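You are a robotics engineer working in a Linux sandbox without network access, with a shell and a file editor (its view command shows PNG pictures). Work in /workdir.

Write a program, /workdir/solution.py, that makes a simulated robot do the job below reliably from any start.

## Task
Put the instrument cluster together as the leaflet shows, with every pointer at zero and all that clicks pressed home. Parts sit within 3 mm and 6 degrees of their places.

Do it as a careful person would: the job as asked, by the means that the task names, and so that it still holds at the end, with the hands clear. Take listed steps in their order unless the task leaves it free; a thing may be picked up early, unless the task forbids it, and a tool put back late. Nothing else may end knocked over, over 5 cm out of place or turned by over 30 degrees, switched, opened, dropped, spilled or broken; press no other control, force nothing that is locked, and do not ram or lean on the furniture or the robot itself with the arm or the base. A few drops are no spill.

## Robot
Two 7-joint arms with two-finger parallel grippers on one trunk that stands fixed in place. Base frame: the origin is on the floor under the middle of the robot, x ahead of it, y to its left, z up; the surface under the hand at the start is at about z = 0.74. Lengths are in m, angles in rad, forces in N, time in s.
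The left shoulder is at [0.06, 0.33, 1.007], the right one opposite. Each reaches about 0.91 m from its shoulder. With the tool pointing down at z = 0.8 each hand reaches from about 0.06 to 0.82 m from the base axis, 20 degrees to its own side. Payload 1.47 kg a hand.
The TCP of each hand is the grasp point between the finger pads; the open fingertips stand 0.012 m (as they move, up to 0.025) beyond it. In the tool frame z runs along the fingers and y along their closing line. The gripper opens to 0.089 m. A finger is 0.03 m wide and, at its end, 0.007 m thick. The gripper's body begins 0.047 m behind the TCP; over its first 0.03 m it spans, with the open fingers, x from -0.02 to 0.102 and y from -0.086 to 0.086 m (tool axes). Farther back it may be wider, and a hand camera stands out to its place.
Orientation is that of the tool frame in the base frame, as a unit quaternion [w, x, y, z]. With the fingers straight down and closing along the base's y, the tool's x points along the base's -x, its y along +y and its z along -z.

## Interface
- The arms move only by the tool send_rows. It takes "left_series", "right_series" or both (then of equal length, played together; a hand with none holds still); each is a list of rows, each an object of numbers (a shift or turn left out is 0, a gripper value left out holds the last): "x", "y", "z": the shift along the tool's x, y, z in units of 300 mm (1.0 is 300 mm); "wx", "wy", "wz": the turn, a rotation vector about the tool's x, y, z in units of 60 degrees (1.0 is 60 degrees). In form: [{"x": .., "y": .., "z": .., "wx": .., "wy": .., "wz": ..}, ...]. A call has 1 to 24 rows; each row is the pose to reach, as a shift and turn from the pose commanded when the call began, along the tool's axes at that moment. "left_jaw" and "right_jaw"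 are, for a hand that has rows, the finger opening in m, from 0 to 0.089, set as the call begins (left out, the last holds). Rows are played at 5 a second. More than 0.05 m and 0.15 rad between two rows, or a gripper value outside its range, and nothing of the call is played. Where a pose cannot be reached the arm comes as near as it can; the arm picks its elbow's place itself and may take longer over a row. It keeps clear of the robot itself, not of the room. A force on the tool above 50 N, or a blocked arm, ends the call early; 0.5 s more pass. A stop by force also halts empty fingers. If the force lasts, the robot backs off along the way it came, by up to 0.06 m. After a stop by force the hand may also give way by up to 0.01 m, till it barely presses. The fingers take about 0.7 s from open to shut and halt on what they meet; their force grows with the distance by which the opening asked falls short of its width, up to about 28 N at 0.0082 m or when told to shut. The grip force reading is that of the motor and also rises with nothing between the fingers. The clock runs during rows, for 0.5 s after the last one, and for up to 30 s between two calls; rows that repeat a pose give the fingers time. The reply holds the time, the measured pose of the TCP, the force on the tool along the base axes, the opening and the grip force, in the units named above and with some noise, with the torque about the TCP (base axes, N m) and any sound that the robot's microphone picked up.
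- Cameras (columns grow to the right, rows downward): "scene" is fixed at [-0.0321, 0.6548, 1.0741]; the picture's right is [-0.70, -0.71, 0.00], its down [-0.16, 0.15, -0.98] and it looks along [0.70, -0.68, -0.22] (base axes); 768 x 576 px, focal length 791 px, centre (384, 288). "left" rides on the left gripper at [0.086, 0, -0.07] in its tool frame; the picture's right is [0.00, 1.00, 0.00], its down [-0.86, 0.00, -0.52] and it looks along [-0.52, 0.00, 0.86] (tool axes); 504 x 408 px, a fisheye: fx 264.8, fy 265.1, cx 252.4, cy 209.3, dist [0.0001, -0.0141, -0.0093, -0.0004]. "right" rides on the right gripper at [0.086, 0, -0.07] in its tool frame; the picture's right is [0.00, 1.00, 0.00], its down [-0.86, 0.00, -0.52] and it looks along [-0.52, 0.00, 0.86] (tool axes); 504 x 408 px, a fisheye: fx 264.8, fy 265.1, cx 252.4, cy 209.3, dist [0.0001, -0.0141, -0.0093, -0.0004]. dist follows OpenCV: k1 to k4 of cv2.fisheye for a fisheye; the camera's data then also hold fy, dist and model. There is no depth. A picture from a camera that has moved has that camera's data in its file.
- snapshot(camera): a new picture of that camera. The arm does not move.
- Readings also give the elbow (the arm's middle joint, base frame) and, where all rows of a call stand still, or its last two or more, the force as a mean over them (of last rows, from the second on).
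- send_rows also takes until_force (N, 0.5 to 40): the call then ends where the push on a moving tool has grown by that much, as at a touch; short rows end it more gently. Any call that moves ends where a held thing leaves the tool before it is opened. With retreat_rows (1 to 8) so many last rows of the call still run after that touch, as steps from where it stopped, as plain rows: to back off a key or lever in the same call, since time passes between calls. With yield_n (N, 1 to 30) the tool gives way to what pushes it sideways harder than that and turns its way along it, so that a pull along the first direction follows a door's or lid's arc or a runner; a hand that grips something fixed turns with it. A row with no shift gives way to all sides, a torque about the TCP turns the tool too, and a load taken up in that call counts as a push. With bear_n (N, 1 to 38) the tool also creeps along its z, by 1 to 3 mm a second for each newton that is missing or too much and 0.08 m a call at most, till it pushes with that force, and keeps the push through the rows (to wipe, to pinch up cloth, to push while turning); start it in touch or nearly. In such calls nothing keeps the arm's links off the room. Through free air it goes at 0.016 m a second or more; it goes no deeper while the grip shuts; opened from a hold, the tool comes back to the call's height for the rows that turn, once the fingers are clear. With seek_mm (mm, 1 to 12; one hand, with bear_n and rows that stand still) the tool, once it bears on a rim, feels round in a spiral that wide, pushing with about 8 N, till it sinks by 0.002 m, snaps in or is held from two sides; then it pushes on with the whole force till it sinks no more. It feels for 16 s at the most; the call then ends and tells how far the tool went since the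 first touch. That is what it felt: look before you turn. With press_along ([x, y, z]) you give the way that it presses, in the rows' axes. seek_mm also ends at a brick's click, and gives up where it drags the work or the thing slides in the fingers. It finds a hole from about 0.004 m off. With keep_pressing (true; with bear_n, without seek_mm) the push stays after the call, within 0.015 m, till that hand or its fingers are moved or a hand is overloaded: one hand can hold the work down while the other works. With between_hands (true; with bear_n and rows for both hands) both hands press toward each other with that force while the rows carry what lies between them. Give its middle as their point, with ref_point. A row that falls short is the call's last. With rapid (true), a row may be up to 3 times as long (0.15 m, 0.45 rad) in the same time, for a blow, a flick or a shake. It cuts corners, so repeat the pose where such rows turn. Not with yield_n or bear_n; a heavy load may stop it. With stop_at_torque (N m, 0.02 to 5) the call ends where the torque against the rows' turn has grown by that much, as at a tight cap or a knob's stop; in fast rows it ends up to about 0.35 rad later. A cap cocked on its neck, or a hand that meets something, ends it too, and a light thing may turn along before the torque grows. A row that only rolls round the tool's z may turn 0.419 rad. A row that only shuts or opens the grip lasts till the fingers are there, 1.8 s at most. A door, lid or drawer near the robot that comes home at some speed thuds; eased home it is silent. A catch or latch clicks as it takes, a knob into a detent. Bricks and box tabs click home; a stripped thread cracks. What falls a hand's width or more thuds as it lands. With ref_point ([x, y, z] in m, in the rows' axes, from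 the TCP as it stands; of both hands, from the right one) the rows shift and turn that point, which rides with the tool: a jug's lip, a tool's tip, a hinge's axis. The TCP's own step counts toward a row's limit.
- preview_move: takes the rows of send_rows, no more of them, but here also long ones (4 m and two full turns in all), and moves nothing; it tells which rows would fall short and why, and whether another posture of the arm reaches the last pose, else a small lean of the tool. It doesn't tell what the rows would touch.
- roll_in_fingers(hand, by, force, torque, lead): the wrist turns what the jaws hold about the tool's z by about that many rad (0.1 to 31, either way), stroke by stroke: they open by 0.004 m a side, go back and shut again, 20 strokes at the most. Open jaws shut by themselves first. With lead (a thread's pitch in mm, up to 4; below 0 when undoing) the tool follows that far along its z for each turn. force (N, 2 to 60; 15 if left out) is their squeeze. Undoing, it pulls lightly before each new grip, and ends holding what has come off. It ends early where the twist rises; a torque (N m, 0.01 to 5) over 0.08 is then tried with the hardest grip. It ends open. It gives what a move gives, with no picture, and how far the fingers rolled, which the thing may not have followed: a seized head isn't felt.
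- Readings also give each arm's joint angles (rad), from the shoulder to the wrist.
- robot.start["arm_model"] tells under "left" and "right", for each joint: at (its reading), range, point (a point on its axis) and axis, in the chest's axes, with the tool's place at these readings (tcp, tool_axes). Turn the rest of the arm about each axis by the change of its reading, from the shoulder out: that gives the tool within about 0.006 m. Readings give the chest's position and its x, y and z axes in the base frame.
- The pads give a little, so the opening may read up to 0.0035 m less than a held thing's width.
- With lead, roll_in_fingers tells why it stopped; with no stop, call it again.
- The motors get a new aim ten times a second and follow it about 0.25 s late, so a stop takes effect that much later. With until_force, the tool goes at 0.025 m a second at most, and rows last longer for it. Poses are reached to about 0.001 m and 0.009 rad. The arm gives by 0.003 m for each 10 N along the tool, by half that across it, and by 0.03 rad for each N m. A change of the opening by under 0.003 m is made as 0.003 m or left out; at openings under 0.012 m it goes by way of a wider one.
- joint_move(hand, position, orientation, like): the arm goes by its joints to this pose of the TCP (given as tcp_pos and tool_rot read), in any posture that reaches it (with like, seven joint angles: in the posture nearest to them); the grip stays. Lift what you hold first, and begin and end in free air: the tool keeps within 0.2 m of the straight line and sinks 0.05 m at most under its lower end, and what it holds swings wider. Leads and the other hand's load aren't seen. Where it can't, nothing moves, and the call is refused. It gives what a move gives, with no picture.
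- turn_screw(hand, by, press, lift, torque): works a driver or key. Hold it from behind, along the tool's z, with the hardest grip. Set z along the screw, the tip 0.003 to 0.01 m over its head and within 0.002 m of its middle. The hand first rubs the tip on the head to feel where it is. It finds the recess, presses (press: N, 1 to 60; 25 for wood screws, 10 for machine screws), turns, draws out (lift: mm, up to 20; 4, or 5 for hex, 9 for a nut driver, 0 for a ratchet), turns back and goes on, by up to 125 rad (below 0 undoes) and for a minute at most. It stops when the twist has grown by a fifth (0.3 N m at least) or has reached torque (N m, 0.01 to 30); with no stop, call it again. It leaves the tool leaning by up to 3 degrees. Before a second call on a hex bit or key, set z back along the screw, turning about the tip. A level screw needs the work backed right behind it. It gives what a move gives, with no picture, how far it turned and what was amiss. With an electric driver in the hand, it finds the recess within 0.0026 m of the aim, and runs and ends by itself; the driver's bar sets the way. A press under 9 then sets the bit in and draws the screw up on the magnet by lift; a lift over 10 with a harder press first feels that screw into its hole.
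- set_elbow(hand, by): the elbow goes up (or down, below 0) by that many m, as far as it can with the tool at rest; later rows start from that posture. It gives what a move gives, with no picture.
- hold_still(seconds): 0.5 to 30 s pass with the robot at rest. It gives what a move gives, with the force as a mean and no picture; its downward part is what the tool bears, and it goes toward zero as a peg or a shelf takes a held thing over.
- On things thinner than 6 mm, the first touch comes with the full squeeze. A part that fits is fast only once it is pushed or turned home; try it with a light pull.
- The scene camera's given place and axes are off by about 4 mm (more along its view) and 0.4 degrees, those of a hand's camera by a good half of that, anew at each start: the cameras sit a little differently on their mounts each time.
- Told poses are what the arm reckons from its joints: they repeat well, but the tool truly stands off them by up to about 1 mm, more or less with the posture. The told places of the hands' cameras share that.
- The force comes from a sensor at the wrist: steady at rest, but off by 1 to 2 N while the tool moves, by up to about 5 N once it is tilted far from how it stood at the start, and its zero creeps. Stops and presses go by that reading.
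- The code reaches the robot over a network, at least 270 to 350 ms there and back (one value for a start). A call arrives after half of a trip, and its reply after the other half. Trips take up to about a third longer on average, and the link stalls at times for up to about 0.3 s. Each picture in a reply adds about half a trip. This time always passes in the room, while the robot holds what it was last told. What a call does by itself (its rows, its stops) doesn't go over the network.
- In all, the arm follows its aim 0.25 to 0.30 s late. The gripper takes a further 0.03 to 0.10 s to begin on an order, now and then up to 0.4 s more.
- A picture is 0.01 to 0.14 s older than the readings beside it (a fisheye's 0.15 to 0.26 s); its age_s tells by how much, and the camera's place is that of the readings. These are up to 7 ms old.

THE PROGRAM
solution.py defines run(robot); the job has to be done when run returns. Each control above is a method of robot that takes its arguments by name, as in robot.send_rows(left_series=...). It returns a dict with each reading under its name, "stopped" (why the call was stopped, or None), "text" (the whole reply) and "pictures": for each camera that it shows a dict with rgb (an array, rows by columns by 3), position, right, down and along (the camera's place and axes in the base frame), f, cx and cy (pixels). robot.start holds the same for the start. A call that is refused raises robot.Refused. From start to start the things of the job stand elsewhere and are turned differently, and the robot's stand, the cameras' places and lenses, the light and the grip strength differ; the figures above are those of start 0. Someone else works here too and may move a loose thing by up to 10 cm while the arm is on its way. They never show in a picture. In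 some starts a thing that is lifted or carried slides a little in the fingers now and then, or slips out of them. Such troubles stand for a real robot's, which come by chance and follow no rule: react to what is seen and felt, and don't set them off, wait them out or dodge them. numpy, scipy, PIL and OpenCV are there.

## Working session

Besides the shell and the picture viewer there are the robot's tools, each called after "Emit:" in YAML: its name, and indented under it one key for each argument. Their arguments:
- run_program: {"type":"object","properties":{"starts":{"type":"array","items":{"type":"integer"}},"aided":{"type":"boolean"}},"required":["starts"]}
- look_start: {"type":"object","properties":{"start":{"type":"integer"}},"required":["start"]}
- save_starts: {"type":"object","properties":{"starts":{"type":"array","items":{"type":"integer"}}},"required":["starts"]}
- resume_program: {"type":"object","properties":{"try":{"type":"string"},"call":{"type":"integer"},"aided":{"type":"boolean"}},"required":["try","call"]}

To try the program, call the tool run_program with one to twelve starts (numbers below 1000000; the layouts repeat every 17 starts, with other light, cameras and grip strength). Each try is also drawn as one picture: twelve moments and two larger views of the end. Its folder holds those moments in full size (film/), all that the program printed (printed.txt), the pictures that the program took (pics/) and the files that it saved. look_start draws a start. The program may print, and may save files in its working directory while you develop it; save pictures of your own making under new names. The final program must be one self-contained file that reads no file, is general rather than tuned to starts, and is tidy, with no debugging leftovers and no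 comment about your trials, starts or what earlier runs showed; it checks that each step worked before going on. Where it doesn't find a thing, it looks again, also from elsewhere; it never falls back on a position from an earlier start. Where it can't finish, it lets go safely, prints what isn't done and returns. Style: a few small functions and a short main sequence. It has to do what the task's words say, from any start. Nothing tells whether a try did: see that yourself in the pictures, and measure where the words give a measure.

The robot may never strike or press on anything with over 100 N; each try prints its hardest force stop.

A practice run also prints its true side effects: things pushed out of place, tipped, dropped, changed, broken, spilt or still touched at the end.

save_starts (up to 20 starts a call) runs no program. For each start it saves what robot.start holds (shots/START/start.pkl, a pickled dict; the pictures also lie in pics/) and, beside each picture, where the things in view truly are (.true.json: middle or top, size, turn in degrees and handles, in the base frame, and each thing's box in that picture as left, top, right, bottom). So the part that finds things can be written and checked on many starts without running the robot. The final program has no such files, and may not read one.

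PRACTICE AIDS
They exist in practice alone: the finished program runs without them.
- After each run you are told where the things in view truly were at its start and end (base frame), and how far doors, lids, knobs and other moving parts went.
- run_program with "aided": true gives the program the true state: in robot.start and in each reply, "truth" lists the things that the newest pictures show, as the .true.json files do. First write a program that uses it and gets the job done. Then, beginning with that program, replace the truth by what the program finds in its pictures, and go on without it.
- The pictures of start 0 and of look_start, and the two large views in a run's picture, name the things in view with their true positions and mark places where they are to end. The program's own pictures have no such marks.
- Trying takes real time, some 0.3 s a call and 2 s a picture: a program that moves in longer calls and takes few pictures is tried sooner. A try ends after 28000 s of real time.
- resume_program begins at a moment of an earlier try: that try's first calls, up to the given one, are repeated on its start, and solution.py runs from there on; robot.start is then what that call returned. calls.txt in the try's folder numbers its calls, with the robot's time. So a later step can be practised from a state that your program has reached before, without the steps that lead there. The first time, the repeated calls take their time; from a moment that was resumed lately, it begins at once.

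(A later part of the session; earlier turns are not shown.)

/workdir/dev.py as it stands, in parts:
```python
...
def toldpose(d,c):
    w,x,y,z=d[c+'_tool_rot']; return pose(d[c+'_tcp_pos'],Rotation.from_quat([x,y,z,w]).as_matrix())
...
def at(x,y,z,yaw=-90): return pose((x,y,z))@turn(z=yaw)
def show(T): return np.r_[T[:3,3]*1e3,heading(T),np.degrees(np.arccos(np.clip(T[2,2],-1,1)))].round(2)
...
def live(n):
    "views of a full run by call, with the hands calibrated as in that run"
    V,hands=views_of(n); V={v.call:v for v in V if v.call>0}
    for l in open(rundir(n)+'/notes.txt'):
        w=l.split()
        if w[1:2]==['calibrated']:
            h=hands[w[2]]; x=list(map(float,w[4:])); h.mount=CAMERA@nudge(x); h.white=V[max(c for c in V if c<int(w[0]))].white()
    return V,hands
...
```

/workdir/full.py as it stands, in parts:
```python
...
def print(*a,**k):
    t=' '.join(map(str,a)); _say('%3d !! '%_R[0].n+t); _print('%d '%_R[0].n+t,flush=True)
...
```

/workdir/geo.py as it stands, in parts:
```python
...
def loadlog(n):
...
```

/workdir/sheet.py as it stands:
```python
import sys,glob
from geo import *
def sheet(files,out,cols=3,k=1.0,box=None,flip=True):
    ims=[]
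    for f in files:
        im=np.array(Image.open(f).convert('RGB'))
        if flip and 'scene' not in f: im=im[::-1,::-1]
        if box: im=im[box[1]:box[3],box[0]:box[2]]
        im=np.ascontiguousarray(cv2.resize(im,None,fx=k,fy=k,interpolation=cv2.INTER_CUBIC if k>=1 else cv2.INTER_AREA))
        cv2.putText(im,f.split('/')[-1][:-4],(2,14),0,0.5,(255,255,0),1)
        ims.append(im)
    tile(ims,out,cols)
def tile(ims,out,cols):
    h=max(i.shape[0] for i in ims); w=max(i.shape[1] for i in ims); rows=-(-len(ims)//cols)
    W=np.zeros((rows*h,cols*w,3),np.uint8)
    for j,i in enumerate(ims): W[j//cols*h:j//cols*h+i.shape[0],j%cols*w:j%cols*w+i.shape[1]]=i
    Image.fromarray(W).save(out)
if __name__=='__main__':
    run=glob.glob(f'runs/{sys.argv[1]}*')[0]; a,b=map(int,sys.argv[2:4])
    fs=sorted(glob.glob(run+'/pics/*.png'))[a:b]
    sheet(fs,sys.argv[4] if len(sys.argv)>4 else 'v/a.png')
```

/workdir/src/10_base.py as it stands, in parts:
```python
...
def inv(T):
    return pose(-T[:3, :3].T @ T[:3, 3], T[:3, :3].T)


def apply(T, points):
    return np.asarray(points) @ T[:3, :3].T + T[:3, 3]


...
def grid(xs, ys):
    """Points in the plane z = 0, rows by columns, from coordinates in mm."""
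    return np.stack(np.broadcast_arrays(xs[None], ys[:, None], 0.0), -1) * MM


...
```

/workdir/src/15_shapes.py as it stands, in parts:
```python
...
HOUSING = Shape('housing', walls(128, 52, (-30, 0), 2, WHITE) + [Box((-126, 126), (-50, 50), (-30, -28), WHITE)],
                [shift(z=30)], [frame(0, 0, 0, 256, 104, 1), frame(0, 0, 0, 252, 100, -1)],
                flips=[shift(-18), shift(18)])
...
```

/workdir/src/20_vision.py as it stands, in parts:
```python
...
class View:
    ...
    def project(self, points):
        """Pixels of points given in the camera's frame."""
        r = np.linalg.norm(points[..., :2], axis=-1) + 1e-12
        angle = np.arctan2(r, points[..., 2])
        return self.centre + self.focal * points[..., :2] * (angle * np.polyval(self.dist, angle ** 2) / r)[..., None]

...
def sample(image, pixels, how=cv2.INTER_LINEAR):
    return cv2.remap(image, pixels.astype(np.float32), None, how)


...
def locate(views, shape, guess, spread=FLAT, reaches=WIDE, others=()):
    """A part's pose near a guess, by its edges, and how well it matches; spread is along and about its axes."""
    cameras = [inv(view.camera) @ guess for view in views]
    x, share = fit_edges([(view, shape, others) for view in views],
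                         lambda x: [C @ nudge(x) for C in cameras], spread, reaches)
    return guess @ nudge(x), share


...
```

```bash
cd /workdir && cat src/60_steps.py; cat dev.py ed.py nt.sh calls.py lp.py
```

```text
# ---------------------------------------------------------------- the steps

def sight_kit(bench, hand, places):
    """Looks from these places till the housing and the circuit board are seen; returns them and the picture."""
    for x, y, z in places:
        bench.use(hand).go(hand.lookout(x, y, z), jaw=89)
        view = hand.look()
        hand.white = view.white()
        if hand.white is not None:
            calibrate(hand, [view], [])
            parts = [part for shape in (HOUSING, CIRCUIT) for part in bench.search([view], shape)[:1]]
            if len(parts) == 2:
                return parts, view
    raise Trouble('the housing and the circuit board are not to be seen')


def get_ready(bench):
    """Finds the housing and the circuit board, and with them how each camera sits on its hand."""
    (housing, _), _ = sight_kit(bench, bench.left, [(x, y, 1.04) for x in (0.62, 0.52, 0.72) for y in (0, 0.15, -0.1)])
    x, y, _ = housing.middle
    for hand in bench.hands:
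        (housing, circuit), view = sight_kit(bench, hand, [(x + 0.1, y + j, 0.99) for j in (0, 0.04, -0.04)])
        hand.go(hand_at((x + 0.057, y + 0.02 * hand.arm.sense, 0.9), 70 * hand.arm.sense))
        share = calibrate(hand, [view, hand.look()], [housing, circuit])
        note('calibrated', hand.side, share, inv(CAMERA) @ hand.mount)
        if share < 0.6:
            raise Trouble('the cameras could not be checked')
    housing.pose = housing.pose @ turn(z=180 * (housing.pose[0, 1] < 0))
    bench.fixed, bench.level = [housing, Part(BOARD, housing.pose)], housing.pose[2, 3] - 30 * MM
    bench.survey(thorough=False)


def lay_in(bench, shape, plans_for, base, height):
    """Lays a big part on its place, height mm over the part that carries it, and checks how it lies."""
    part, housing = find(bench, shape), bench.fitted(HOUSING)[0]
    hand, _ = pick(bench, part, plans_for, base.pose @ shift(z=height))
    hand.move(hand.raised(hand.aim))
    hand.measure_load(hand.look(), (3, 1, 2, 1, 3, 1))
    hand.go(base.pose @ shift(z=height + 48) @ hand.grip)
    view = hand.look()
    hand.measure_load(view, (3, 1, 2, 1, 3, 1))
    if base is housing:
        remeasure(bench, [view], housing, hidden_by=[part])
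    home = base.pose @ shift(z=height)
    sunk = hand.lower(home @ hand.grip, {CIRCUIT: 23, DIAL: 34, HOOD: 8}[shape], 5, 3)
    note('laid', shape.name, sunk, inv(home) @ part.pose)
    if sunk < -2.5:
        raise Trouble(f'the {shape.name} did not go down')
    hand.release(60, 8)
    part.pose, share = locate([hand.look()], shape, home, (2, 2, 2, 1, 1, 1), WIDE, bench.fixed[:1] * (shape is not HOOD))
    note('lies', shape.name, share, inv(home) @ part.pose)
    if share < 0.4 or apart(home, part.pose)[0] > 2.5 or apart(home, part.pose)[1] > 1.2:
        raise Trouble(f'the {shape.name} does not lie right')
    part.pose = level(part.pose)
    bench.fix(part)


def circuit_grips(bench, part):
    return [plan for x, y in SPINDLES[:2]
            for plan in grips(bench.hands[::-1], 29, shift(x, y, 5), 3.8, (90, 270), (0, -8, 8, -14, 14), play=12)]


def fit_circuit(bench):
    lay_in(bench, CIRCUIT, circuit_grips, bench.fitted(HOUSING)[0], -20.5)


def plug_in(bench, shape, plans_for, place, yaws, top):
    """Puts a lamp or the display into the circuit board and clicks it home."""
    circuit = bench.fitted(CIRCUIT)[0]
    hand = take_upright(bench, shape, plans_for, circuit.pose @ shift(*place))
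    part = hand.load
    part.pose = circuit.pose @ shift(*place)
    plan = bench.best(part, [Plan(hand, turn(z=yaw) @ hand.grip, 0, hand.width + 8, 0) for yaw in yaws])
    if plan is None:
        raise Trouble(f'there is no way in for the {shape.name}')
    hand.grip, snaps = plan.grip, hand.snaps
    hand.go(circuit.pose @ shift(*place, 42) @ hand.grip)
    view = hand.look()
    hand.measure_load(view, (0.5, 0.1, 0.5, FIXED, shape.tips, FIXED))
    home = remeasure(bench, [view], circuit, hidden_by=[part]) @ shift(*place)
    feel_in(hand, home, 4.5, view)
    hand.press(19)
    note('pressed', shape.name, hand.snaps - snaps, inv(home) @ part.pose)
    hand.release(25)
    part.pose = home
    if hand.snaps == snaps:
        press_top(hand, tips_on(hand.aim, apply(home, (0, 0, top * MM)), 7), 7, snaps)
    bench.fix(part)


def fit_display(bench):
    plug_in(bench, DISPLAY, display_grips, SLOT, [0], 15)


def fit_lamp(bench):
    plug_in(bench, LAMP, lamp_grips, SOCKETS[len(bench.fitted(LAMP))], range(0, 360, 10), 9)


def fit_dial(bench):
    """The left hand, which is to fit the pointers, measures the circuit board while it is still in sight."""
    circuit, left, views = bench.fitted(CIRCUIT)[0], bench.use(bench.left), []
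    for x in (-50, 50):
        left.go(left.within_reach(circuit.pose @ shift(x, 0, 80) @ hand_at((0, 0, 0), 270)), jaw=89)
        views.append(left.look())
    remeasure(bench, views, circuit)
    lay_in(bench, DIAL, dial_grips, circuit, 19.2)


def pointer_grips(bench, part):
    return grips([bench.left], part.shape.solids[0].r / MM * 2, shift(z=-4), 3, (0, 180), (0, -8, 8))


def fit_pointer(bench):
    """Sets a pointer on its spindle at zero, checks the needle, and clicks it home from above."""
    count = len(bench.fitted(LONG) + bench.fitted(SHORT))
    part = find(bench, LONG if count < 2 else SHORT)
    home = bench.fitted(CIRCUIT)[0].pose @ shift(*SPINDLES[count], 30.5) @ turn(z=ZERO)
    hand, plan = pick(bench, part, pointer_grips, home)
    snaps = hand.snaps
    hand.go(home @ shift(z=35) @ hand.grip)
    view = hand.look()
    hand.measure_load(view, (1.5, 0.3, 0.5, FIXED, FIXED, 6))
    feel_in(hand, home, 3.5, view)
    for _ in range(4):
        hand.release(22)
        part.pose, share = locate([hand.look()], part.shape, home @ shift(z=1), (1, 1, 0.5, FIXED, FIXED, 8))
        note('needle', part.shape.name, share, inv(home) @ part.pose)
        if abs(heading(inv(home) @ part.pose)) < 2.5 or hand.snaps > snaps:
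            break
        hand.lower(part.pose @ plan.grip, 8, force=4)
        hand.take(part, plan.grip, plan.width)
        hand.move(hand.aim @ turn(z=heading(inv(home) @ part.pose)))
    else:
        raise Trouble('the pointer does not stay at zero')
    press_top(hand, tips_on(hand.aim, home[:3, 3], 0), 0, snaps)
    hand.move(hand.aim, jaw=30)
    part.pose, share = locate([hand.look()], part.shape, home, (1, 1, 0.5, FIXED, FIXED, 8))
    note('needle', part.shape.name, share, inv(home) @ part.pose)
    bench.fix(part)


def hood_grips(bench, part):
    """The hood is the same both ways round; it is taken by the wall that is to be in front."""
    part.pose = part.pose @ turn(z=180 * (part.pose[0, 1] < 0))
    return [plan for x in (0, -25, 25) for plan in
            grips(bench.hands[::-1], 7, shift(x, -51.5, -6), 6, (0, 180), (0, -10, 10), cost=abs(x) / 5, play=14)]


def fit_hood(bench):
    lay_in(bench, HOOD, hood_grips, bench.fitted(HOUSING)[0], 18.2)


def move_both(bench, goals, step, **options):
    """Moves both hands together; tells whether they got there."""
    count = max(len(hand.path([goal], step)) for hand, goal in zip(bench.hands, goals))
    whole = [[blend(hand.aim, goal, min(1, (k + 1) / count)) for k in range(count + 1)]
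             for hand, goal in zip(bench.hands, goals)]
    for first in range(0, count + 1, 24):
        paths = [path[first:first + 24] for path in whole]
        reply = bench.left.robot.send_rows(**{hand.side + '_series': hand.rows(path)
                                              for hand, path in zip(bench.hands, paths)}, **options)
        if not all([hand.arrive(reply, path[-1]) for hand, path in zip(bench.hands, paths)]):
            return False
    return True


def lens_holds(bench, places):
    """Tool poses on the lens: the left fingers cradle its front left corner, the shut right ones bear on its end."""
    left = [shift(-134, -58, -4) @ turn(z=45) @ shift(10) @ turn(y=-lean) @ DOWN @ turn(z=180)
            @ shift(-15, 0, 0.9 - tip_length(20)) for lean in (30, 38, 46)]
    right = [shift(141.3, 0, -3) @ pinch(0, 4.5, yaw, 0, lean) for yaw, lean in ((270, 0), (90, 0), (270, -8), (270, -14))]
    holds = [next((hold for hold in holds if all(hand.arm.spare(T @ hold) > 0.006 and hand.arm.posture(T @ hold) is not None
                                                 for T in places)), None) for hand, holds in zip(bench.hands, (left, right))]
    if any(hold is None for hold in holds):
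        raise Trouble('the lens is out of reach')
    return holds


def squeeze_lens(bench, lens, home):
    """Takes the lens, which is wider than the fingers open, between both hands; returns their aims on it."""
    (left, right), views = bench.hands, []
    bench.use(right)
    for x in (10, 90):
        right.go(right.within_reach(lens.pose @ shift(x, 20, 75) @ hand_at((0, 0, 0), 270)), jaw=89)
        views.append(right.look())
    bench.inspect(views, lens)
    holds = lens_holds(bench, [lens.pose, shift(z=70) @ lens.pose, home])
    right.go(lens.pose @ shift(6, 0, 30) @ holds[1], jaw=0)
    left.go(lens.pose @ shift(-5, -5, 30) @ holds[0], jaw=20)
    if not still_there(bench, right.look(), lens):
        raise Trouble('the lens has been moved')
    if not move_both(bench, [lens.pose @ shift(-4, -4) @ holds[0], lens.pose @ shift(6) @ holds[1]], 5, until_force=4):
        raise Trouble('the fingers met something at the lens')
    way = unit(np.array([268.0, 58, 0]))
    for depth in np.arange(0, 8, 1.0):
        move_both(bench, [lens.pose @ shift(*(sign * depth * way)) @ hold for sign, hold in zip((1, -1), holds)], 2)
        force = (right.force - left.force) @ lens.pose[:3, :3] @ way / 2
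        note('squeeze', depth, force, lens.pose)
        if force > 3:
            return [inv(lens.pose) @ hand.aim for hand in bench.hands]
    raise Trouble('the lens gives way')


def fit_lens(bench):
    lens, hood, right = find(bench, LENS), bench.fitted(HOOD)[0], bench.right
    home = hood.pose @ shift(z=2)
    aims = squeeze_lens(bench, lens, home)
    lifted, hold = pose((0, 0, home[2, 3] + 45 * MM - lens.pose[2, 3])) @ lens.pose, inv(lens.pose) @ right.pose
    for T, step in ((shift(z=15) @ lens.pose, 3), (lifted, 10), (home @ shift(z=45), 20), (home @ shift(z=26), 10)):
        move_both(bench, [T @ aim for aim in aims], step)
        note('carry', '', (right.force - bench.left.force)[1] / 2, inv(T) @ right.pose @ inv(hold))
    view = right.look()
    seen, share = locate([view], LENS, view.tool @ inv(hold), (3, 3, 0.3, FIXED, FIXED, 2))
    note('lens', 'over', share, inv(home) @ seen)
    aims = [inv(pose((*seen[:2, 3], T[2, 3])) @ turn(z=heading(seen))) @ hand.aim for hand in bench.hands]
    move_both(bench, [home @ shift(z=18) @ aim for aim in aims], 3)
    move_both(bench, [home @ shift(z=-2) @ aim for aim in aims], 2, until_force=2.5)
    note('lens', 'down', 0, inv(home) @ right.pose @ inv(hold))
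    move_both(bench, [shift(-6, 8) @ bench.left.aim, shift(0, -8) @ right.aim], 3)
    move_both(bench, [shift(z=60) @ hand.aim for hand in bench.hands], 20)
    lens.pose, snaps = home @ shift(z=2.5), bench.use(right).snaps
    press_top(right, tips_on(home @ hand_at((0, 0, 0), 270), lens.pose[:3, 3], 0), 0, snaps)
    note('lens', 'snaps', right.snaps - snaps, home)
    lens.pose = home
    bench.fix(lens)


def button_grips(bench, part):
    return grips(bench.hands, 11, shift(z=-5), 3, range(0, 360, 20), (0, -12, -24), (0, -8, 8))


def fit_button(bench):
    part = find(bench, BUTTON)
    home = bench.fitted(CIRCUIT)[0].pose @ shift(*STEM, 55.5)
    hand, _ = pick(bench, part, button_grips)
    part.pose = home
    plan = bench.best(part, [Plan(hand, turn(z=yaw) @ hand.grip, 0, 20, abs(yaw) / 90) for yaw in range(-180, 180, 20)])
    if plan is None:
        raise Trouble('the stem is out of reach')
    hand.grip, snaps = plan.grip, hand.snaps
    hand.go(home @ shift(z=35) @ hand.grip)
    view = hand.look()
    hand.measure_load(view, (1.5, 0.3, 0.5, FIXED, FIXED, FIXED))
    feel_in(hand, home, 7.5, view)
    if hand.snaps == snaps:
        hand.press(15)
    hand.release(25)
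    if hand.snaps == snaps:
        press_top(hand, tips_on(hand.aim, home[:3, 3], 0), 0, snaps)
    bench.fix(part)


def let_go(bench):
    """Lays down what the hands hold, and parks them."""
    for hand in bench.hands:
        if hand.load:
            hand.move(hand.raised(hand.aim))
            set_down(bench, bench.use(hand))
    for hand in bench.hands:
        hand.move(hand.raised(hand.aim))
    for hand in bench.hands:
        bench.use(hand)
    bench.loose = []


ATTEMPTS = 4
STEPS = [('camera check', get_ready), ('circuit board', fit_circuit), ('display', fit_display),
         *[('lamp', fit_lamp)] * 4, ('dial plate', fit_dial), *[('pointer', fit_pointer)] * 4,
         ('hood', fit_hood), ('lens', fit_lens), ('button', fit_button)]


def run(robot):
    bench = Bench(robot)
    for number, (name, step) in enumerate(STEPS):
        for _ in range(ATTEMPTS):
            try:
                step(bench)
                break
            except (Trouble, robot.Refused) as trouble:
                print(f'{name}: {trouble}')
                let_go(bench)
        else:
            print('Not done:', ', '.join(name for name, _ in STEPS[number:]))
            return
    let_go(bench)
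    print('The cluster is put together.')
"""offline helpers: exec the sources, rebuild views from logs"""
import glob,sys,types
import numpy as np
from PIL import Image
import geo
from geo import loadlog,withrgb,rundir
from sheet import tile
np.set_printoptions(suppress=True,precision=3,linewidth=200)
for _f in sorted(glob.glob('/workdir/src/*.py')): exec(compile(open(_f).read(),_f,'exec'))
def note(*a): pass
class FakeHand:
    def __init__(s,side): s.side=side; s.mount=CAMERA; s.width=88.9; s.white=None
def toldpose(d,c):
    w,x,y,z=d[c+'_tool_rot']; return pose(d[c+'_tcp_pos'],Rotation.from_quat([x,y,z,w]).as_matrix())
def views_of(n,hands=None):
    hands=hands or {c:FakeHand(c) for c in('left','right')}; out=[]
    for i,name,kw,d in loadlog(n):
        for c in hands:
            if c+'_grip_width' in d: hands[c].width=d[c+'_grip_width']*1e3; hands[c].pose=toldpose(d,c)
            if c in d['pictures'] and 'file' in d['pictures'][c]:
                v=View(withrgb(d['pictures'][c]),hands[c]); v.call=i; v.side=c; v.truth=d.get('truth'); out.append(v)
    return out,hands
def at(x,y,z,yaw=-90): return pose((x,y,z))@turn(z=yaw)
def show(T): return np.r_[T[:3,3]*1e3,heading(T),np.degrees(np.arccos(np.clip(T[2,2],-1,1)))].round(2)
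def overlay(v,items,k=3,crop=None,gamma=0.75):
    im=cv2.resize((255*(v.rgb/255)**gamma).astype(np.uint8),None,fx=k,fy=k,interpolation=cv2.INTER_CUBIC); px=[]
    for j,(shape,T) in enumerate(items):
        C=inv(v.camera)@T; E=shape.edges(inv(C)[:3,3]); P=apply(C,E[:,:3]); ok=v.shows(P)
        for u,o in zip(v.project(P),ok):
            cv2.circle(im,(int((u[0]+.5)*k),int((u[1]+.5)*k)),1,[(255,0,0),(255,255,0),(0,255,255),(255,0,255)][j%4] if o else (90,90,255),-1)
        px.append(v.project(P).mean(0))
    if crop:
        im=np.pad(im,((crop,crop),(crop,crop),(0,0))); c=np.clip((px[0]*k).astype(int),0,[504*k,408*k])+crop; im=im[c[1]-crop//2:c[1]+crop//2,c[0]-crop//2:c[0]+crop//2]
    return np.ascontiguousarray(im[::-1,::-1])
import pickle
def survey(n):
    d=glob.glob('/workdir/runs/01[67]_start%d'%n)[0]; f=open(d+'/log.pkl','rb'); hands={c:FakeHand(c) for c in('left','right')}; V=[]; truth={}
    while True:
        try: i,name,kw,r=pickle.load(f)
        except EOFError: break
        for t in r.get('truth') or []: truth[(t['name'],tuple(t['centre']))]=t
        for c in hands:
            if c+'_grip_width' in r: hands[c].pose=toldpose(r,c)
            if c in r['pictures']:
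                p=dict(r['pictures'][c]); p['rgb']=np.array(Image.open(d+'/lp/'+p['key']).convert('RGB')); v=View(p,hands[c]); v.call=i; v.side=c; V.append(v)
    return V,hands,list(truth.values())
def named(truth,word): return [t for t in truth if word in t['name']]
def zoomed(v,P,size=40,px=200):
    g=(np.arange(px)+.5)*size/px-size/2
    W=np.array(P)+np.stack(np.broadcast_arrays(-g[:,None],-g[None,:],0),-1)*MM
    return np.clip(sample(v.rgb,v.project(apply(inv(v.camera),W)),cv2.INTER_CUBIC),0,255).astype(np.uint8)
def best_view(V,P):
    def cost(v):
        c=apply(inv(v.camera),np.array([P])); return np.linalg.norm(c)/max(unit(c)[0,2],.1)+(0 if v.shows(c)[0] else 9)
    return min(V,key=cost)

def off(A,B):
    D=inv(A)@B; return np.r_[D[:3,3]*1e3,np.degrees(rotvec(D))].round(2)
def truepose(t,shape):
    return pose(t['centre'])@turn(z=t['yaw'])@pose(-shape.middle)
def _ready(n):
    "survey views of a layout with calibrated, white balanced hands"
    V,hands,T=survey(n); V=[v for v in V if v.call>0]; H=truepose(named(T,'housing')[0],HOUSING)
    for c,h in hands.items():
        W=[v for v in V if v.side==c]; h.white=W[-2].white(); P=[Part(HOUSING,H),Part(CIRCUIT,H@shift(0,150,-16.4))]; h.share=calibrate(h,W[-2:],P); h.housing=P[0].pose; h.circuit=P[1].pose
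    return V,hands,T,H

def ready(n):
    import os
    V,hands,T=survey(n); V=[v for v in V if v.call>0]; T=[t for t in T if 'yaw' in t]; H=truepose(named(T,'housing')[0],HOUSING); f='/workdir/v/cal%d.pkl'%n
    if not os.path.exists(f):
        _,h2,_,_=_ready(n); pickle.dump({c:h.__dict__ for c,h in h2.items()},open(f,'wb'))
    for c,d in pickle.load(open(f,'rb')).items(): hands[c].__dict__.update(d)
    return V,hands,T,H
def patchview(v,shape,T,size=None,px=240,extra=()):
    "a zoomed view with the outline of the painted shape"
    c=apply(inv(v.camera)@T,shape.middle); half=size or shape.radius/MM+6
    across=unit(np.cross((0,1,0),c)); F=pose(c,np.transpose([-across,-np.cross(unit(c),across),unit(c)])); st=np.linspace(-half,half,px); P=apply(F,grid(st,st))
    im=np.clip(255*(np.maximum(sample(v.rgb,v.project(P),cv2.INTER_CUBIC),0)/255)**.8,0,255).astype(np.uint8)
    for k,(sh,W) in enumerate([(shape,T),*extra]):
        I=inv(W)@v.camera; d,paint=sh.cast(I[:3,3],unit(P)@I[:3,:3].T)
        e=(paint!=np.roll(paint,1,0))|(paint!=np.roll(paint,1,1)); im[e]=[(255,0,0),(255,255,0),(0,255,255)][k%3]
    return im
def label(im,t): cv2.putText(im,str(t),(2,12),0,.42,(255,255,0),1); return im

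def live(n):
    "views of a full run by call, with the hands calibrated as in that run"
    V,hands=views_of(n); V={v.call:v for v in V if v.call>0}
    for l in open(rundir(n)+'/notes.txt'):
        w=l.split()
        if w[1:2]==['calibrated']:
            h=hands[w[2]]; x=list(map(float,w[4:])); h.mount=CAMERA@nudge(x); h.white=V[max(c for c in V if c<int(w[0]))].white()
    return V,hands
def sheet_of(ims,cols,name='v/a.png'):
    h,w=ims[0].shape[:2]; out=np.zeros((h*((len(ims)-1)//cols+1),w*cols,3),np.uint8)
    for k,im in enumerate(ims): out[k//cols*h:k//cols*h+h,k%cols*w:k%cols*w+w]=im
    Image.fromarray(out).save(name)
def sub(p,a,b):
    p='/workdir/'+p; s=open(p).read(); assert s.count(a)==1,(p,a,s.count(a)); open(p,'w').write(s.replace(a,b))
def between(p,a,b,new):
    "replaces the text from a up to (not including) b; b None: to the end"
    p='/workdir/'+p; s=open(p).read(); assert s.count(a)==1,(p,a,s.count(a)); i=s.index(a); j=len(s) if b is None else s.index(b,i+1); open(p,'w').write(s[:i]+new+s[j:])
#!/bin/bash
# nt.sh RUN START FROM TO : notes between calls, without survey finds
awk -v a=$3 -v b=$4 '{c=($1=="==")?c:$1+0} c>=a && c<=b' /workdir/runs/$(printf %03d $1)_start$2/notes.txt | grep -v ' found ' | grep '^[ =0-9][ =0-9]' | grep -v '^  [ A-Za-z~]' | cut -c1-${5:-80}
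"""calls.py RUN[:start] a b : short list of logged calls"""
import sys,re
from dev import *
import geo
a,b=int(sys.argv[2]),int(sys.argv[3]); last={}
for i,name,kw,d in loadlog(sys.argv[1]):
    if not a<=i<=b: continue
    sides=[c for c in('left','right') if c+'_series' in kw or kw.get('hand')==c]
    s='%d %s'%(i,name[:5])
    if 'refused' in d: print(s,d['refused'][:200]); continue
    for c in sides:
        s+=' %s n%d %s w%.1f F%s'%(c[0],len(kw.get(c+'_series',[])),(np.array(d[c+'_tcp_pos'])*1e3).round(1).tolist(),d[c+'_grip_width']*1e3,np.round(d[c+'_ft_force'],1).tolist())
    s+=' '+' '.join('%s=%s'%(k.replace('until_force','uf').replace('left_','').replace('right_',''),round(v,4) if isinstance(v,float) else v) for k,v in kw.items() if not k.endswith('series') and k not in('hand','position','orientation','like'))
    print(s,'t%.0f'%d.get('time_s',0),(d.get('stopped') or '')[:50],d.get('heard') or '','REACH' if 'out of reach' in d.get('text','') else '')
"""lp.py RUN call,call,... [k] [x0 y0 x1 y1]: sheet of logged pictures (turned 180)"""
import sys,glob
from sheet import sheet
from geo import rundir
r=rundir(sys.argv[1]); fs=sorted((f for f in glob.glob(r+'/lp/*.png') if 'scene' not in f),key=lambda f:int(f.split('/')[-1].split('_')[0]))
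if '-' in sys.argv[2]:
    a,b=map(int,sys.argv[2].split('-')); fs=[f for f in fs if a<=int(f.split('/')[-1].split('_')[0])<=b]
else: fs=[f for c in sys.argv[2].split(',') for f in fs if int(f.split('/')[-1].split('_')[0])==int(c)]
k=float(sys.argv[3]) if len(sys.argv)>3 else 1; box=list(map(int,sys.argv[4:8])) or None
w=(box[2]-box[0] if box else 504)*k
sheet(fs,'v/a.png',cols=max(1,min(len(fs),int(1560//w))),k=k,box=box); print([f.split('/')[-1][:9] for f in fs])
```

```bash
cd /workdir && ./nt.sh 22 0 0 75 110; python3 calls.py 22:0 25 60 | cut -c1-150
```

```text
== camera check (call 0, cpu 1)
 11 calibrated left 0.98 0.7 1.1 -5.8 0 0.1 0.2
 19 calibrated right 0.96 0.6 -0.9 -0.3 -0.2 0 -0.1
== circuit board (call 34, cpu 69)
 34 plan right 1.25 659.5 -31.1 789.2 180 179.9
 42 inspect circuit board 0.84 653.6 -79.9 762.3 -90 0.3
 42 plan right 1.25 659.5 -32.1 789.4 -180 179.7
 44 still circuit board 0.73 -0.1 -0.2 -0.2 0 0 0
 51 in hand circuit board 0.81 0.1 0 0.1 0.1 -0.2 0
 53 in hand circuit board 0.85 1.5 -0.5 0.6 -1.2 -4.1 0.2
 53 remeasure housing 0.79 -0.2 -0.2 -0.2 0 0 -0.1
 56 laid circuit board -20.06 -0.9 0.7 19.8 0 0.3 0.1
 56 !! circuit board: the circuit board did not go down
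 57 !! ^
 57 !! cpu 70
25 send_ l n9 [416.3, 280.1, 894.7] w88.9 F[0.3, -0.2, 0.0] jaw=0.089 t58   
26 snaps camera=left t0   
27 send_ l n7 [547.0, 280.7, 894.7] w88.9 F[0.3, -0.1, 0.0] jaw=0.089 t60   
28 snaps camera=left t0   
29 send_ l n7 [677.0, 280.5, 895.0] w88.9 F[0.1, -0.2, -0.2] jaw=0.089 t63   
30 snaps camera=left t0   
31 send_ l n10 [646.9, 30.6, 894.7] w88.9 F[0.3, -0.1, -0.3] jaw=0.089 t67   
32 snaps camera=left t0   
33 send_ l n9 [416.7, 30.2, 895.0] w88.9 F[0.3, -0.1, 0.0] jaw=0.089 t70   
34 snaps camera=left t0   
35 send_ l n1 [416.5, 30.1, 900.5] w88.9 F[0.3, -0.2, 0.0]  t102   
36 joint l n0 [392.8, 500.3, 944.8] w88.9 F[0.4, 0.2, -0.3]  t105   
37 send_ l n2 [393.3, 500.2, 944.6] w88.9 F[0.3, -0.2, -0.1]  t106   
38 joint r n0 [709.8, -79.1, 900.4] w88.9 F[0.3, 0.0, 0.2]  t110   
39 send_ r n2 [716.2, -76.5, 859.5] w60.1 F[0.1, 0.0, 0.3] jaw=0.06 t112   
40 snaps camera=right t0   
41 send_ r n3 [685.3, -13.7, 859.9] w60.1 F[0.1, 0.0, 0.4] jaw=0.06 t114   
42 snaps camera=right t0   
43 send_ r n3 [659.7, -32.3, 817.2] w40.8 F[-0.2, -0.1, 0.3] jaw=0.041 t118   
44 snaps camera=right t0   
45 send_ r n4 [659.0, -31.4, 806.1] w40.8 F[0.0, -0.3, 0.7] uf=4 t120   
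46 send_ r n3 [659.1, -32.9, 802.9] w40.8 F[0.0, 0.1, 0.2] uf=4 t122   
47 send_ r n9 [660.1, -31.5, 789.0] w40.8 F[0.0, 0.2, 0.2] uf=4 t124   
48 send_ r n2 [660.0, -31.5, 789.1] w28.9 F[0.0, 0.0, 0.6] jaw=0.0 t126   
49 send_ r n3 [659.3, -31.4, 809.0] w28.9 F[-0.2, -0.2, -0.9]  t128   
50 send_ r n4 [659.8, -31.1, 900.4] w28.9 F[-0.1, 0.0, -0.9]  t129   
51 snaps camera=right t0   
52 send_ r n8 [510.4, -32.3, 833.3] w28.9 F[0.4, 0.3, -1.0]  t132   
53 snaps camera=right t0   
54 send_ r n6 [514.0, -30.6, 810.8] w28.9 F[-0.4, -0.2, -0.5] uf=4 t135   
55 send_ r n3 [513.3, -31.2, 808.0] w28.9 F[0.0, -0.2, -0.5] uf=4 t137   
56 send_ r n16 [512.5, -30.4, 805.3] w28.9 F[-0.1, -0.2, -0.4] uf=3 t139 stopped in row 4 (right hand): the force on the to  
57 send_ r n4 [513.7, -30.9, 900.6] w28.9 F[0.0, 0.1, -0.9]  t140   
```

```bash
cd /workdir && ls runs/022_start0 runs/022_start0/film; python3 - <<'E'
from dev import *
for i,name,kw,d in loadlog('22:0'):
    if i in (44,51,53,57) and d.get('truth'):
        print(i,[{k:v for k,v in t.items() if k not in('box','size')} for t in d['truth'] if t['name'] in('housing','circuit board') or 'circuit' in t['name'] or 'housing' in t['name']])
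    if i in(52,54,55,56,57): print(i,show(toldpose(d,'right')),toldpose(d,'right')[:3,2], d['text'][:300] if i==56 else '')
V,h=live('22:0')
v=V[53]
Image.fromarray(np.hstack([V[51].rgb[::-1,::-1],V[53].rgb[::-1,::-1]]).astype(np.uint8)).resize((1512,612)).save('v/a.png')
E
```

```text
runs/022_start0:
calls.txt
film
film.png
log.pkl
lp
notes.txt
pics
printed.txt
solution.py

runs/022_start0/film:
00_0s.png
01_16s.png
02_23s.png
03_38s.png
04_43s.png
05_55s.png
06_60s.png
07_102s.png
08_110s.png
09_124s.png
10_133s.png
11_140s.png
44 [{'name': 'cluster circuit board', 'centre': [0.653, -0.08, 0.786], 'yaw': -90.0, 'tilt': 0, 'foot_top_z': [0.76, 0.812]}, {'name': 'cluster housing', 'centre': [0.503, -0.08, 0.763], 'yaw': -90.0, 'tilt': 0, 'foot_top_z': [0.748, 0.778]}]
51 [{'name': 'cluster circuit board', 'centre': [0.653, -0.079, 0.897], 'yaw': -90.0, 'tilt': 0, 'foot_top_z': [0.87, 0.923]}, {'name': 'cluster housing', 'centre': [0.503, -0.08, 0.763], 'yaw': -90.0, 'tilt': 0, 'foot_top_z': [0.748, 0.778]}]
52 [510.4  -32.3  833.3  179.89 179.84] [-0.002  0.002 -1.   ] 
53 [{'name': 'cluster circuit board', 'centre': [0.502, -0.08, 0.828], 'yaw': -90.0, 'tilt': 4, 'foot_top_z': [0.797, 0.86]}, {'name': 'cluster housing', 'centre': [0.503, -0.08, 0.763], 'yaw': -90.0, 'tilt': 0, 'foot_top_z': [0.748, 0.778]}]
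54 [514.   -30.6  810.8  179.96 175.61] [-0.074 -0.02  -0.997] 
55 [513.3  -31.2  808.   179.96 175.61] [-0.074 -0.02  -0.997] 
56 [ 512.5   -30.4   805.3  -179.8   175.68] [-0.074 -0.014 -0.997] time_s: 138.6
left_tcp_pos: [0.3932, 0.5001, 0.9448]
left_tool_rot: [0.0, 0.984, -0.001, 0.175]
left_ft_force: [0.3, -0.3, -0.1]
left_ft_torque: [0.02, 0.05, 0.02]
left_grip_width: 0.0889
left_finger_force: 0.1
left_joint angles: [-0.518, -0.51, -0.026, 2.688, 0.267, 0.677, -0.728]
left_elbow: [-0.0
57 [{'name': 'cluster circuit board', 'centre': [0.505, -0.079, 0.897], 'yaw': -90.0, 'tilt': 0, 'foot_top_z': [0.871, 0.923]}, {'name': 'cluster housing', 'centre': [0.503, -0.08, 0.763], 'yaw': -90.0, 'tilt': 0, 'foot_top_z': [0.748, 0.778]}]
57 [ 513.7   -30.9   900.6  -179.92  175.63] [-0.074 -0.018 -0.997] 
```

View /workdir/v/a.png

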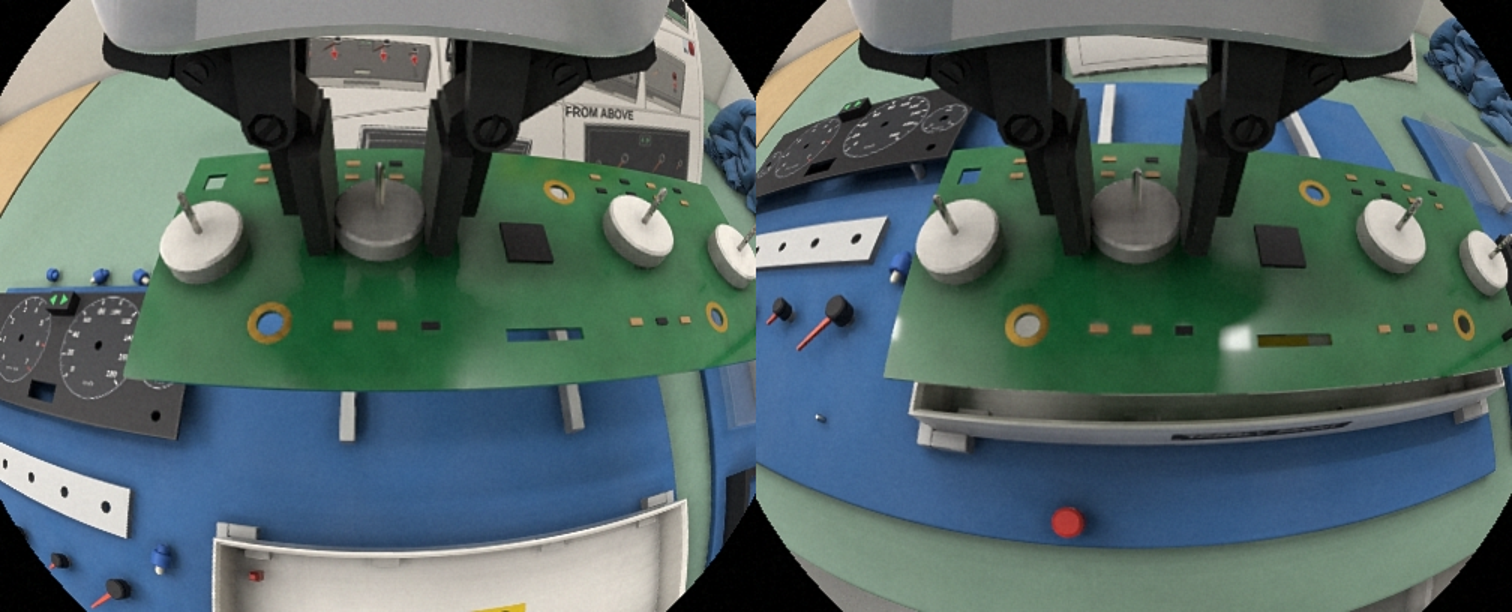

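```bash
cd /workdir && python3 - <<'E'
from dev import *
V,h=live('22:0')
ims=[]
for c in sorted(V):
    if c<20: print(c,V[c].side,show(V[c].camera))
H=at(.503,-.08,.778)
out=[]
for c in (11,19,17):
    if c not in V: continue
    v=V[c]
    T,s=locate([v],HOUSING,H)
    P=apply(T,grid(np.arange(-135,135,0.18),np.arange(58,-58,-0.18)))
    out.append(np.clip(sample(v.rgb,v.project(apply(inv(v.camera),P)),cv2.INTER_CUBIC),0,255).astype(np.uint8))
Image.fromarray(np.vstack(out[:2])).save('v/a.png')
E
```

```text
5 left [ 620.31   -0.7  1045.49  -90.18  168.77]
7 left [603.91 -80.68 995.48 -90.16 168.66]
11 left [ 530.02 -142.48  975.43  159.93  148.78]
15 right [604.41 -80.49 989.82 -89.81 168.68]
19 right [532.22 -18.55 969.19  20.04 148.58]
```

View /workdir/v/a.png

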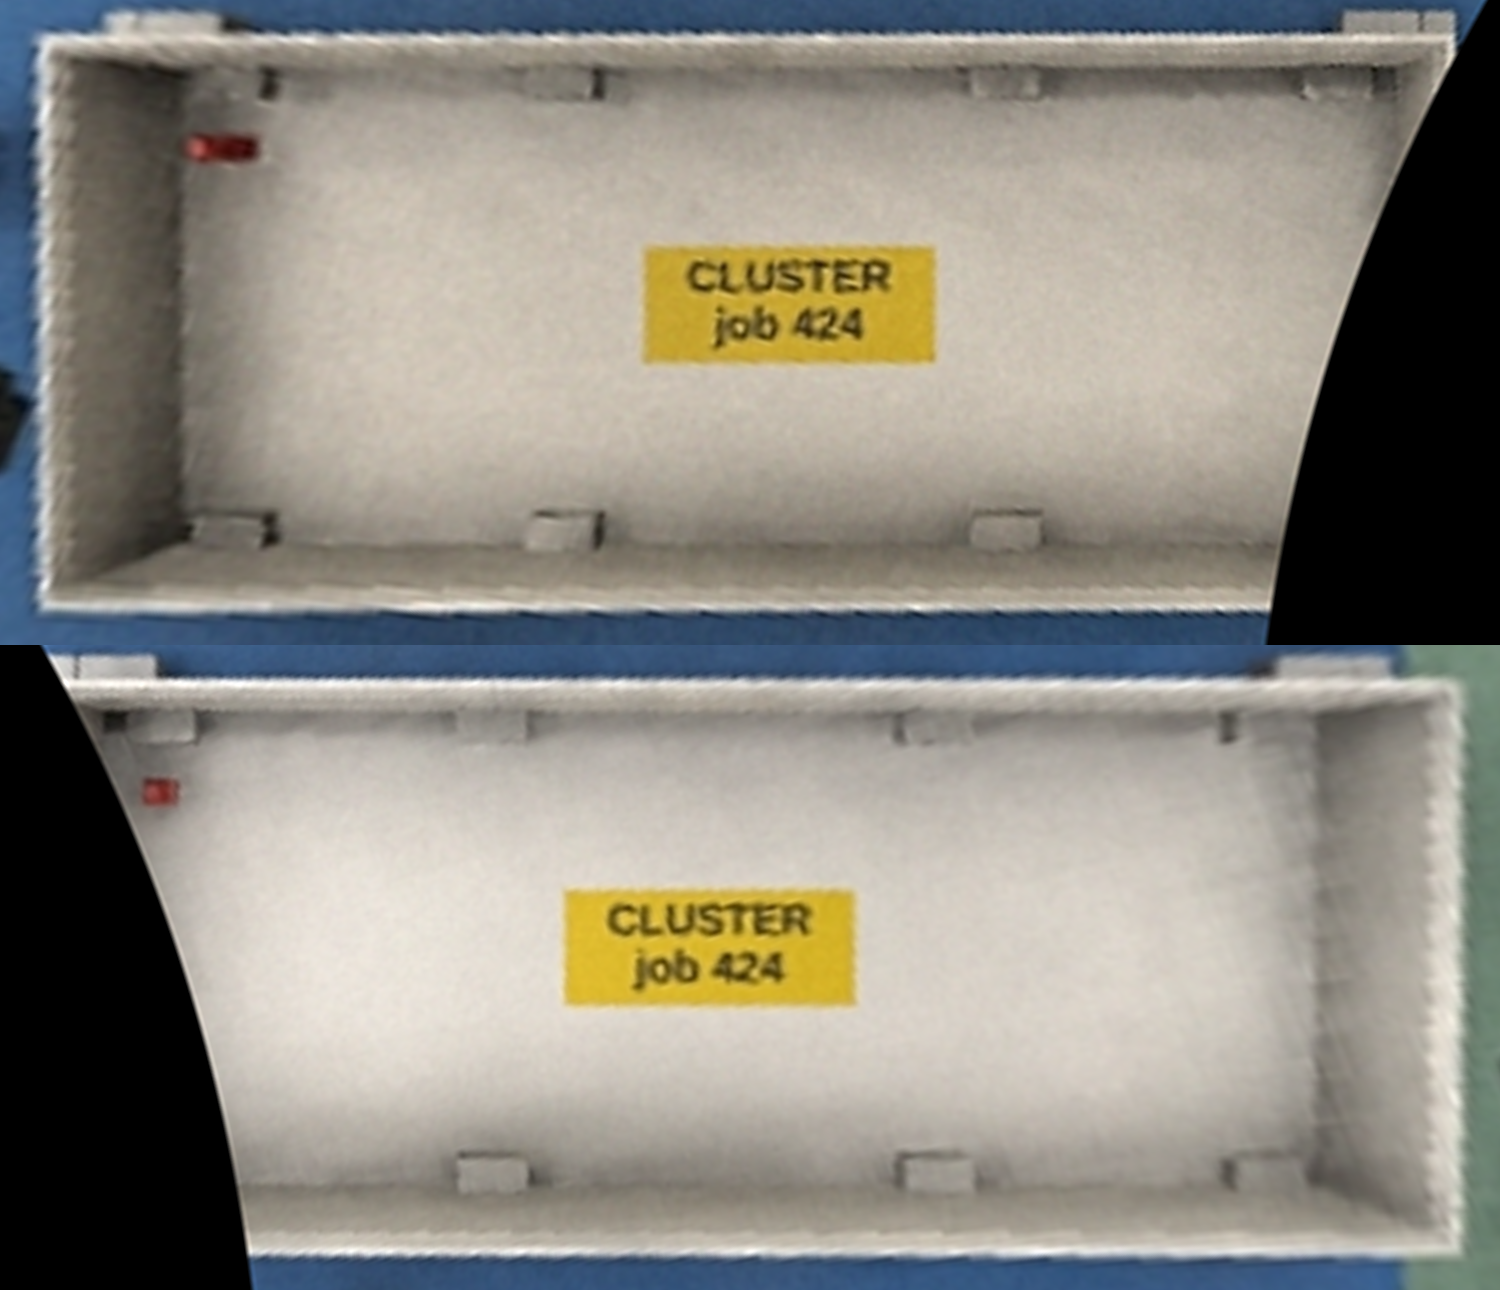

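```bash
cd /workdir && grep -h -E "inspect (lamp|display)|hand-over|in hand|still (lamp|display)|touch" runs/02[012]_start*/notes.txt | cut -c1-75 | head -90; ./nt.sh 22 7 100 260 | head -70
```

```text
 51 in hand circuit board 0.84 -0.5 0 0.1 0 0 -0.1
 53 in hand circuit board 0.89 0 0 0 0 0 0
 66 inspect display 0.68 532 344.2 754.2 17 90.7
 68 still display 0.61 0.5 0 -0.9 0 0.4 0
 81 inspect display 0.67 481.2 395.9 747.4 -134.5 88.4
 83 still display 0.64 -0.2 0.1 1.1 0 -0.8 0
 96 inspect display 0.63 480.6 397.8 747.4 44.9 87.9
 98 still display 0.63 -0.3 0 0.7 0 0.3 0
111 inspect display 0.66 480.2 397.8 746.5 -135.2 91.8
113 still display 0.66 -0.5 -0.1 -0.8 0 0.4 0
146 inspect display 0.63 481.1 396.6 747.2 -135 90.5
148 still display 0.58 0.2 0 -0.3 0 0.4 0
161 hand-over display 0.78 1.4 -1.7 0.5 1.9 -1.7 -0.8
175 in hand display 0.86 -0.3 -0.1 0.1 0 -0.4 0
178 touch display 0.57 475.2 -75.3 795.1 179.9 179.5
 51 in hand circuit board 0.80 0.7 0.1 0.7 0.2 -0.1 0.1
 53 in hand circuit board 0.83 -0.1 0 0.1 0 0 0
 69 inspect display 0.60 421.8 404.5 754.5 119.2 89.6
 73 still display 0.63 0 0 0 0 0.9 0
 88 inspect display 0.69 452.8 494.9 746.6 45.4 89.4
 90 still display 0.68 -0.3 0.1 0 0 0 0
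101 hand-over display 0.80 0.3 1 -1 -0.2 0.9 0.4
115 in hand display 0.81 0.6 0 -0.1 0 -1.5 0
118 touch display -0.47 427.4 22.9 794.8 179.9 178.5
 51 in hand circuit board 0.80 -0.1 0 0.3 -0.1 0.2 0
 53 in hand circuit board 0.87 0 0 0 0 0.1 0
 66 inspect display 0.73 532.2 344.2 755.1 17.4 90.4
 68 still display 0.65 0 0 -0.1 0 0.4 0
 81 hand-over display 0.74 -1.1 2.3 -0.2 -0.2 1.3 0.8
 95 in hand display 0.77 0.9 -0.1 0 0 -0.8 0
 98 touch display -0.95 477 -74.4 796.1 179.9 179.3
114 inspect lamp 0.69 732.2 197.7 745.1 -149.2 90
 51 in hand circuit board 0.80 0.6 0 0.8 0.2 -0.3 -0.2
 53 in hand circuit board 0.86 0 0 0 0 0 0
 69 inspect display 0.58 409.4 397.5 754.1 118.7 84.4
 75 inspect display 0.70 421.1 404.2 754.8 -61.6 90.6
 83 inspect display 0.57 409.2 397.8 754 118.4 86.7
 89 inspect display 0.72 421.4 404.1 754.2 -61.3 90.3
 97 inspect display 0.56 409.3 397.7 753.7 118.8 87.3
103 inspect display 0.72 421.2 404.3 754.8 -61.2 89.9
129 inspect display 0.60 422 404.8 754.3 119.1 89.3
133 still display 0.64 -0.4 0 0.3 0 0.2 0
148 inspect display 0.65 452.6 489.6 745.8 44.7 90.1
150 still display 0.59 -0.3 0 -0.1 0 2 0
161 hand-over display 0.77 0.3 1.5 -0.7 -0.7 -1.8 2.9
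175 in hand display 0.79 0.2 0 -0.1 0 -1 0
178 touch display 0.01 426.6 24 794.4 -179.9 179.2
194 inspect lamp 0.65 538.7 291 752.7 -125.7 90
196 still lamp 0.71 0.3 0 -0.2 0 -1.2 0
225 inspect lamp 0.70 491.2 198.9 753.4 -70.9 90
231 inspect lamp 0.70 490.1 198.6 753 -71.2 90
237 inspect lamp 0.69 491 199.3 752.8 -68.8 90
239 still lamp 0.64 0.4 0 -0.5 0 -2 0
254 inspect lamp 0.75 453.5 489.3 744 45.8 90
256 still lamp 0.68 0.1 0 -0.2 0 -0.7 0
267 hand-over lamp 0.73 1.1 2.8 -0.8 0 0 0
281 in hand lamp 0.50 0.4 -0.3 0.1 0 0 0
284 touch lamp 0.49 483.1 35.7 788.9 29.9 179.8
346 inspect lamp 0.72 709.2 231.5 744.8 -146.5 90
348 still lamp 0.67 0.1 0 -0.4 0 -0.6 0
363 inspect lamp 0.76 451.8 488.4 744.8 45.7 90.3
365 still lamp 0.67 0.3 0 0.5 0 -0.2 0
376 hand-over lamp 0.70 1.3 0 0.5 0 0 0
390 in hand lamp 0.36 0.3 -0.7 0.2 0 0 0
393 touch lamp -1.31 480.8 -6.1 790.4 29.8 180
426 inspect lamp 0.66 532 59.3 753.5 -23.4 90
432 inspect lamp 0.68 533.5 57.3 751.9 -34.8 90
438 inspect lamp 0.73 534.2 57.6 752.6 -35.7 90
440 still lamp 0.57 0 0 -0.6 0 -0.8 0
453 inspect lamp 0.76 453.5 490 744.3 44.8 90
455 still lamp 0.65 -0.3 0 0 0 -0.6 0
466 hand-over lamp 0.79 0.4 1.8 -0.9 0 0 0
480 in hand lamp 0.35 -0.1 0 0 0 0 0
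483 touch lamp -0.14 422.8 101.2 788.9 -170 179.9
 51 in hand circuit board 0.81 0.1 0 0.1 0.1 -0.2 0
 53 in hand circuit board 0.85 1.5 -0.5 0.6 -1.2 -4.1 0.2
 49 in hand circuit board 0.88 -0.2 0 0 0.2 -0.2 -0.1
 51 in hand circuit board 0.88 0 0 0 0 -0.1 0
 63 inspect display 0.58 604.9 451.3 750.6 -90 7
 65 still display 0.65 -0.2 0.5 0 0 0 0.7
 74 in hand display 0.56 -0.3 0 -0.3 0 -0.5 0
 77 touch display 0.31 524.8 73.2 792.8 -179.8 179.5
 90 inspect lamp 0.76 634.9 274.8 751.5 -165.2 90
 94 still lamp 0.60 -1.4 0 -0.7 0 -1.9 0
111 inspect lamp 0.62 681.7 318.7 746.9 40.2 90.1
135 inspect lamp 0.71 793.6 191.7 743.7 6 90
137 still lamp 0.57 0.9 0 -0.7 0 -0.8 0
150 inspect lamp 0.72 665.7 265.5 752.4 42.7 90.1
152 still lamp 0.70 -0.6 0 -0.1 0 1.9 0
165 hand-over lamp 0.67 -0.7 1.7 -0.4 0 0 0
101 plan left 2.94 562 140.3 774.7 -45.4 177.9
107 inspect display 0.76 567.5 133.6 753.6 44.8 89.9
107 plan left 2.58 560.8 140.5 773.5 -45.2 179.7
109 still display 0.58 0.1 -0.1 0.1 0 0 0
122 hand-over display 0.80 1.4 2.5 -1 -0.3 -1 -0.2
132 plan right 1.33 426 -79.8 789.8 -180 180
136 in hand display 0.62 -1.2 0 1.4 0 3.7 0
136 remeasure circuit board 0.95 -0.3 0.2 -0.1 0 0 -0.1
139 touch display 1.41 424.8 -75.8 794.2 179.9 176.3
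142 sunk  -0.28 -0.3 0.4 0 0 0 0
145 sunk  1.43 0.1 -1.1 0 0 0 0
148 sunk  0.02 0.3 0.3 0 0 0 0
151 sunk  1.27 -0.4 -0.6 0 0 0 0
154 sunk  1.07 0.5 -0.5 0 0 0 0
157 sunk  -0.26 0 0.6 0 0 0 0
160 sunk  1.07 -0.6 -0.5 0 0 0 0
163 sunk  2.06 0.1 -0.5 0 0 0 0
165 pressed display 1.00 0.9 -0.3 0.5 0 0.1 0.1
== lamp (call 167, cpu 120)
167 plan left 2.93 365.1 107.1 775.2 -83.6 180
174 inspect lamp 0.67 368.7 90.3 756.2 -7.4 90
174 plan left 2.93 370.9 106.9 777.8 -97.4 180
176 still lamp 0.09 -2.5 0 -1 0 -1.5 0
180 inspect lamp 0.07 368.8 89.3 756.1 -14.9 90
180 plan left 56.95 428.6 86.4 772.2 -129.2 180
182 still lamp 0.57 0 0 -0.9 0 0.9 0
191 plan left 2.93 440.5 407.9 764.1 -45 179.7
195 inspect lamp 0.81 453.6 395 744.3 44.1 90
195 plan left 2.93 441.8 407 766 -45.9 179.7
197 still lamp 0.72 0.2 0 0.6 0 1.3 0
204 !! lamp: the lamp left the fingers
== lamp (call 207, cpu 126)
222 plan left 2.93 352.9 49 774.8 -31.6 180
226 inspect lamp 0.79 366.4 40.5 753.3 55.6 90
226 plan left 2.93 352.6 50 775 -34.4 180
228 still lamp 0.75 0 0 0.8 0 -1 0
241 hand-over lamp 0.74 1.2 0.1 -1 0 0 0
251 plan right 5.85 481.4 -58.5 783.6 -150 180
255 in hand lamp 0.32 0.2 0.2 0.3 0 0 0
255 remeasure circuit board 0.87 0.7 0.2 -0.2 0 0 0
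258 touch lamp -0.41 480.1 -55.6 788.6 -150 180
```

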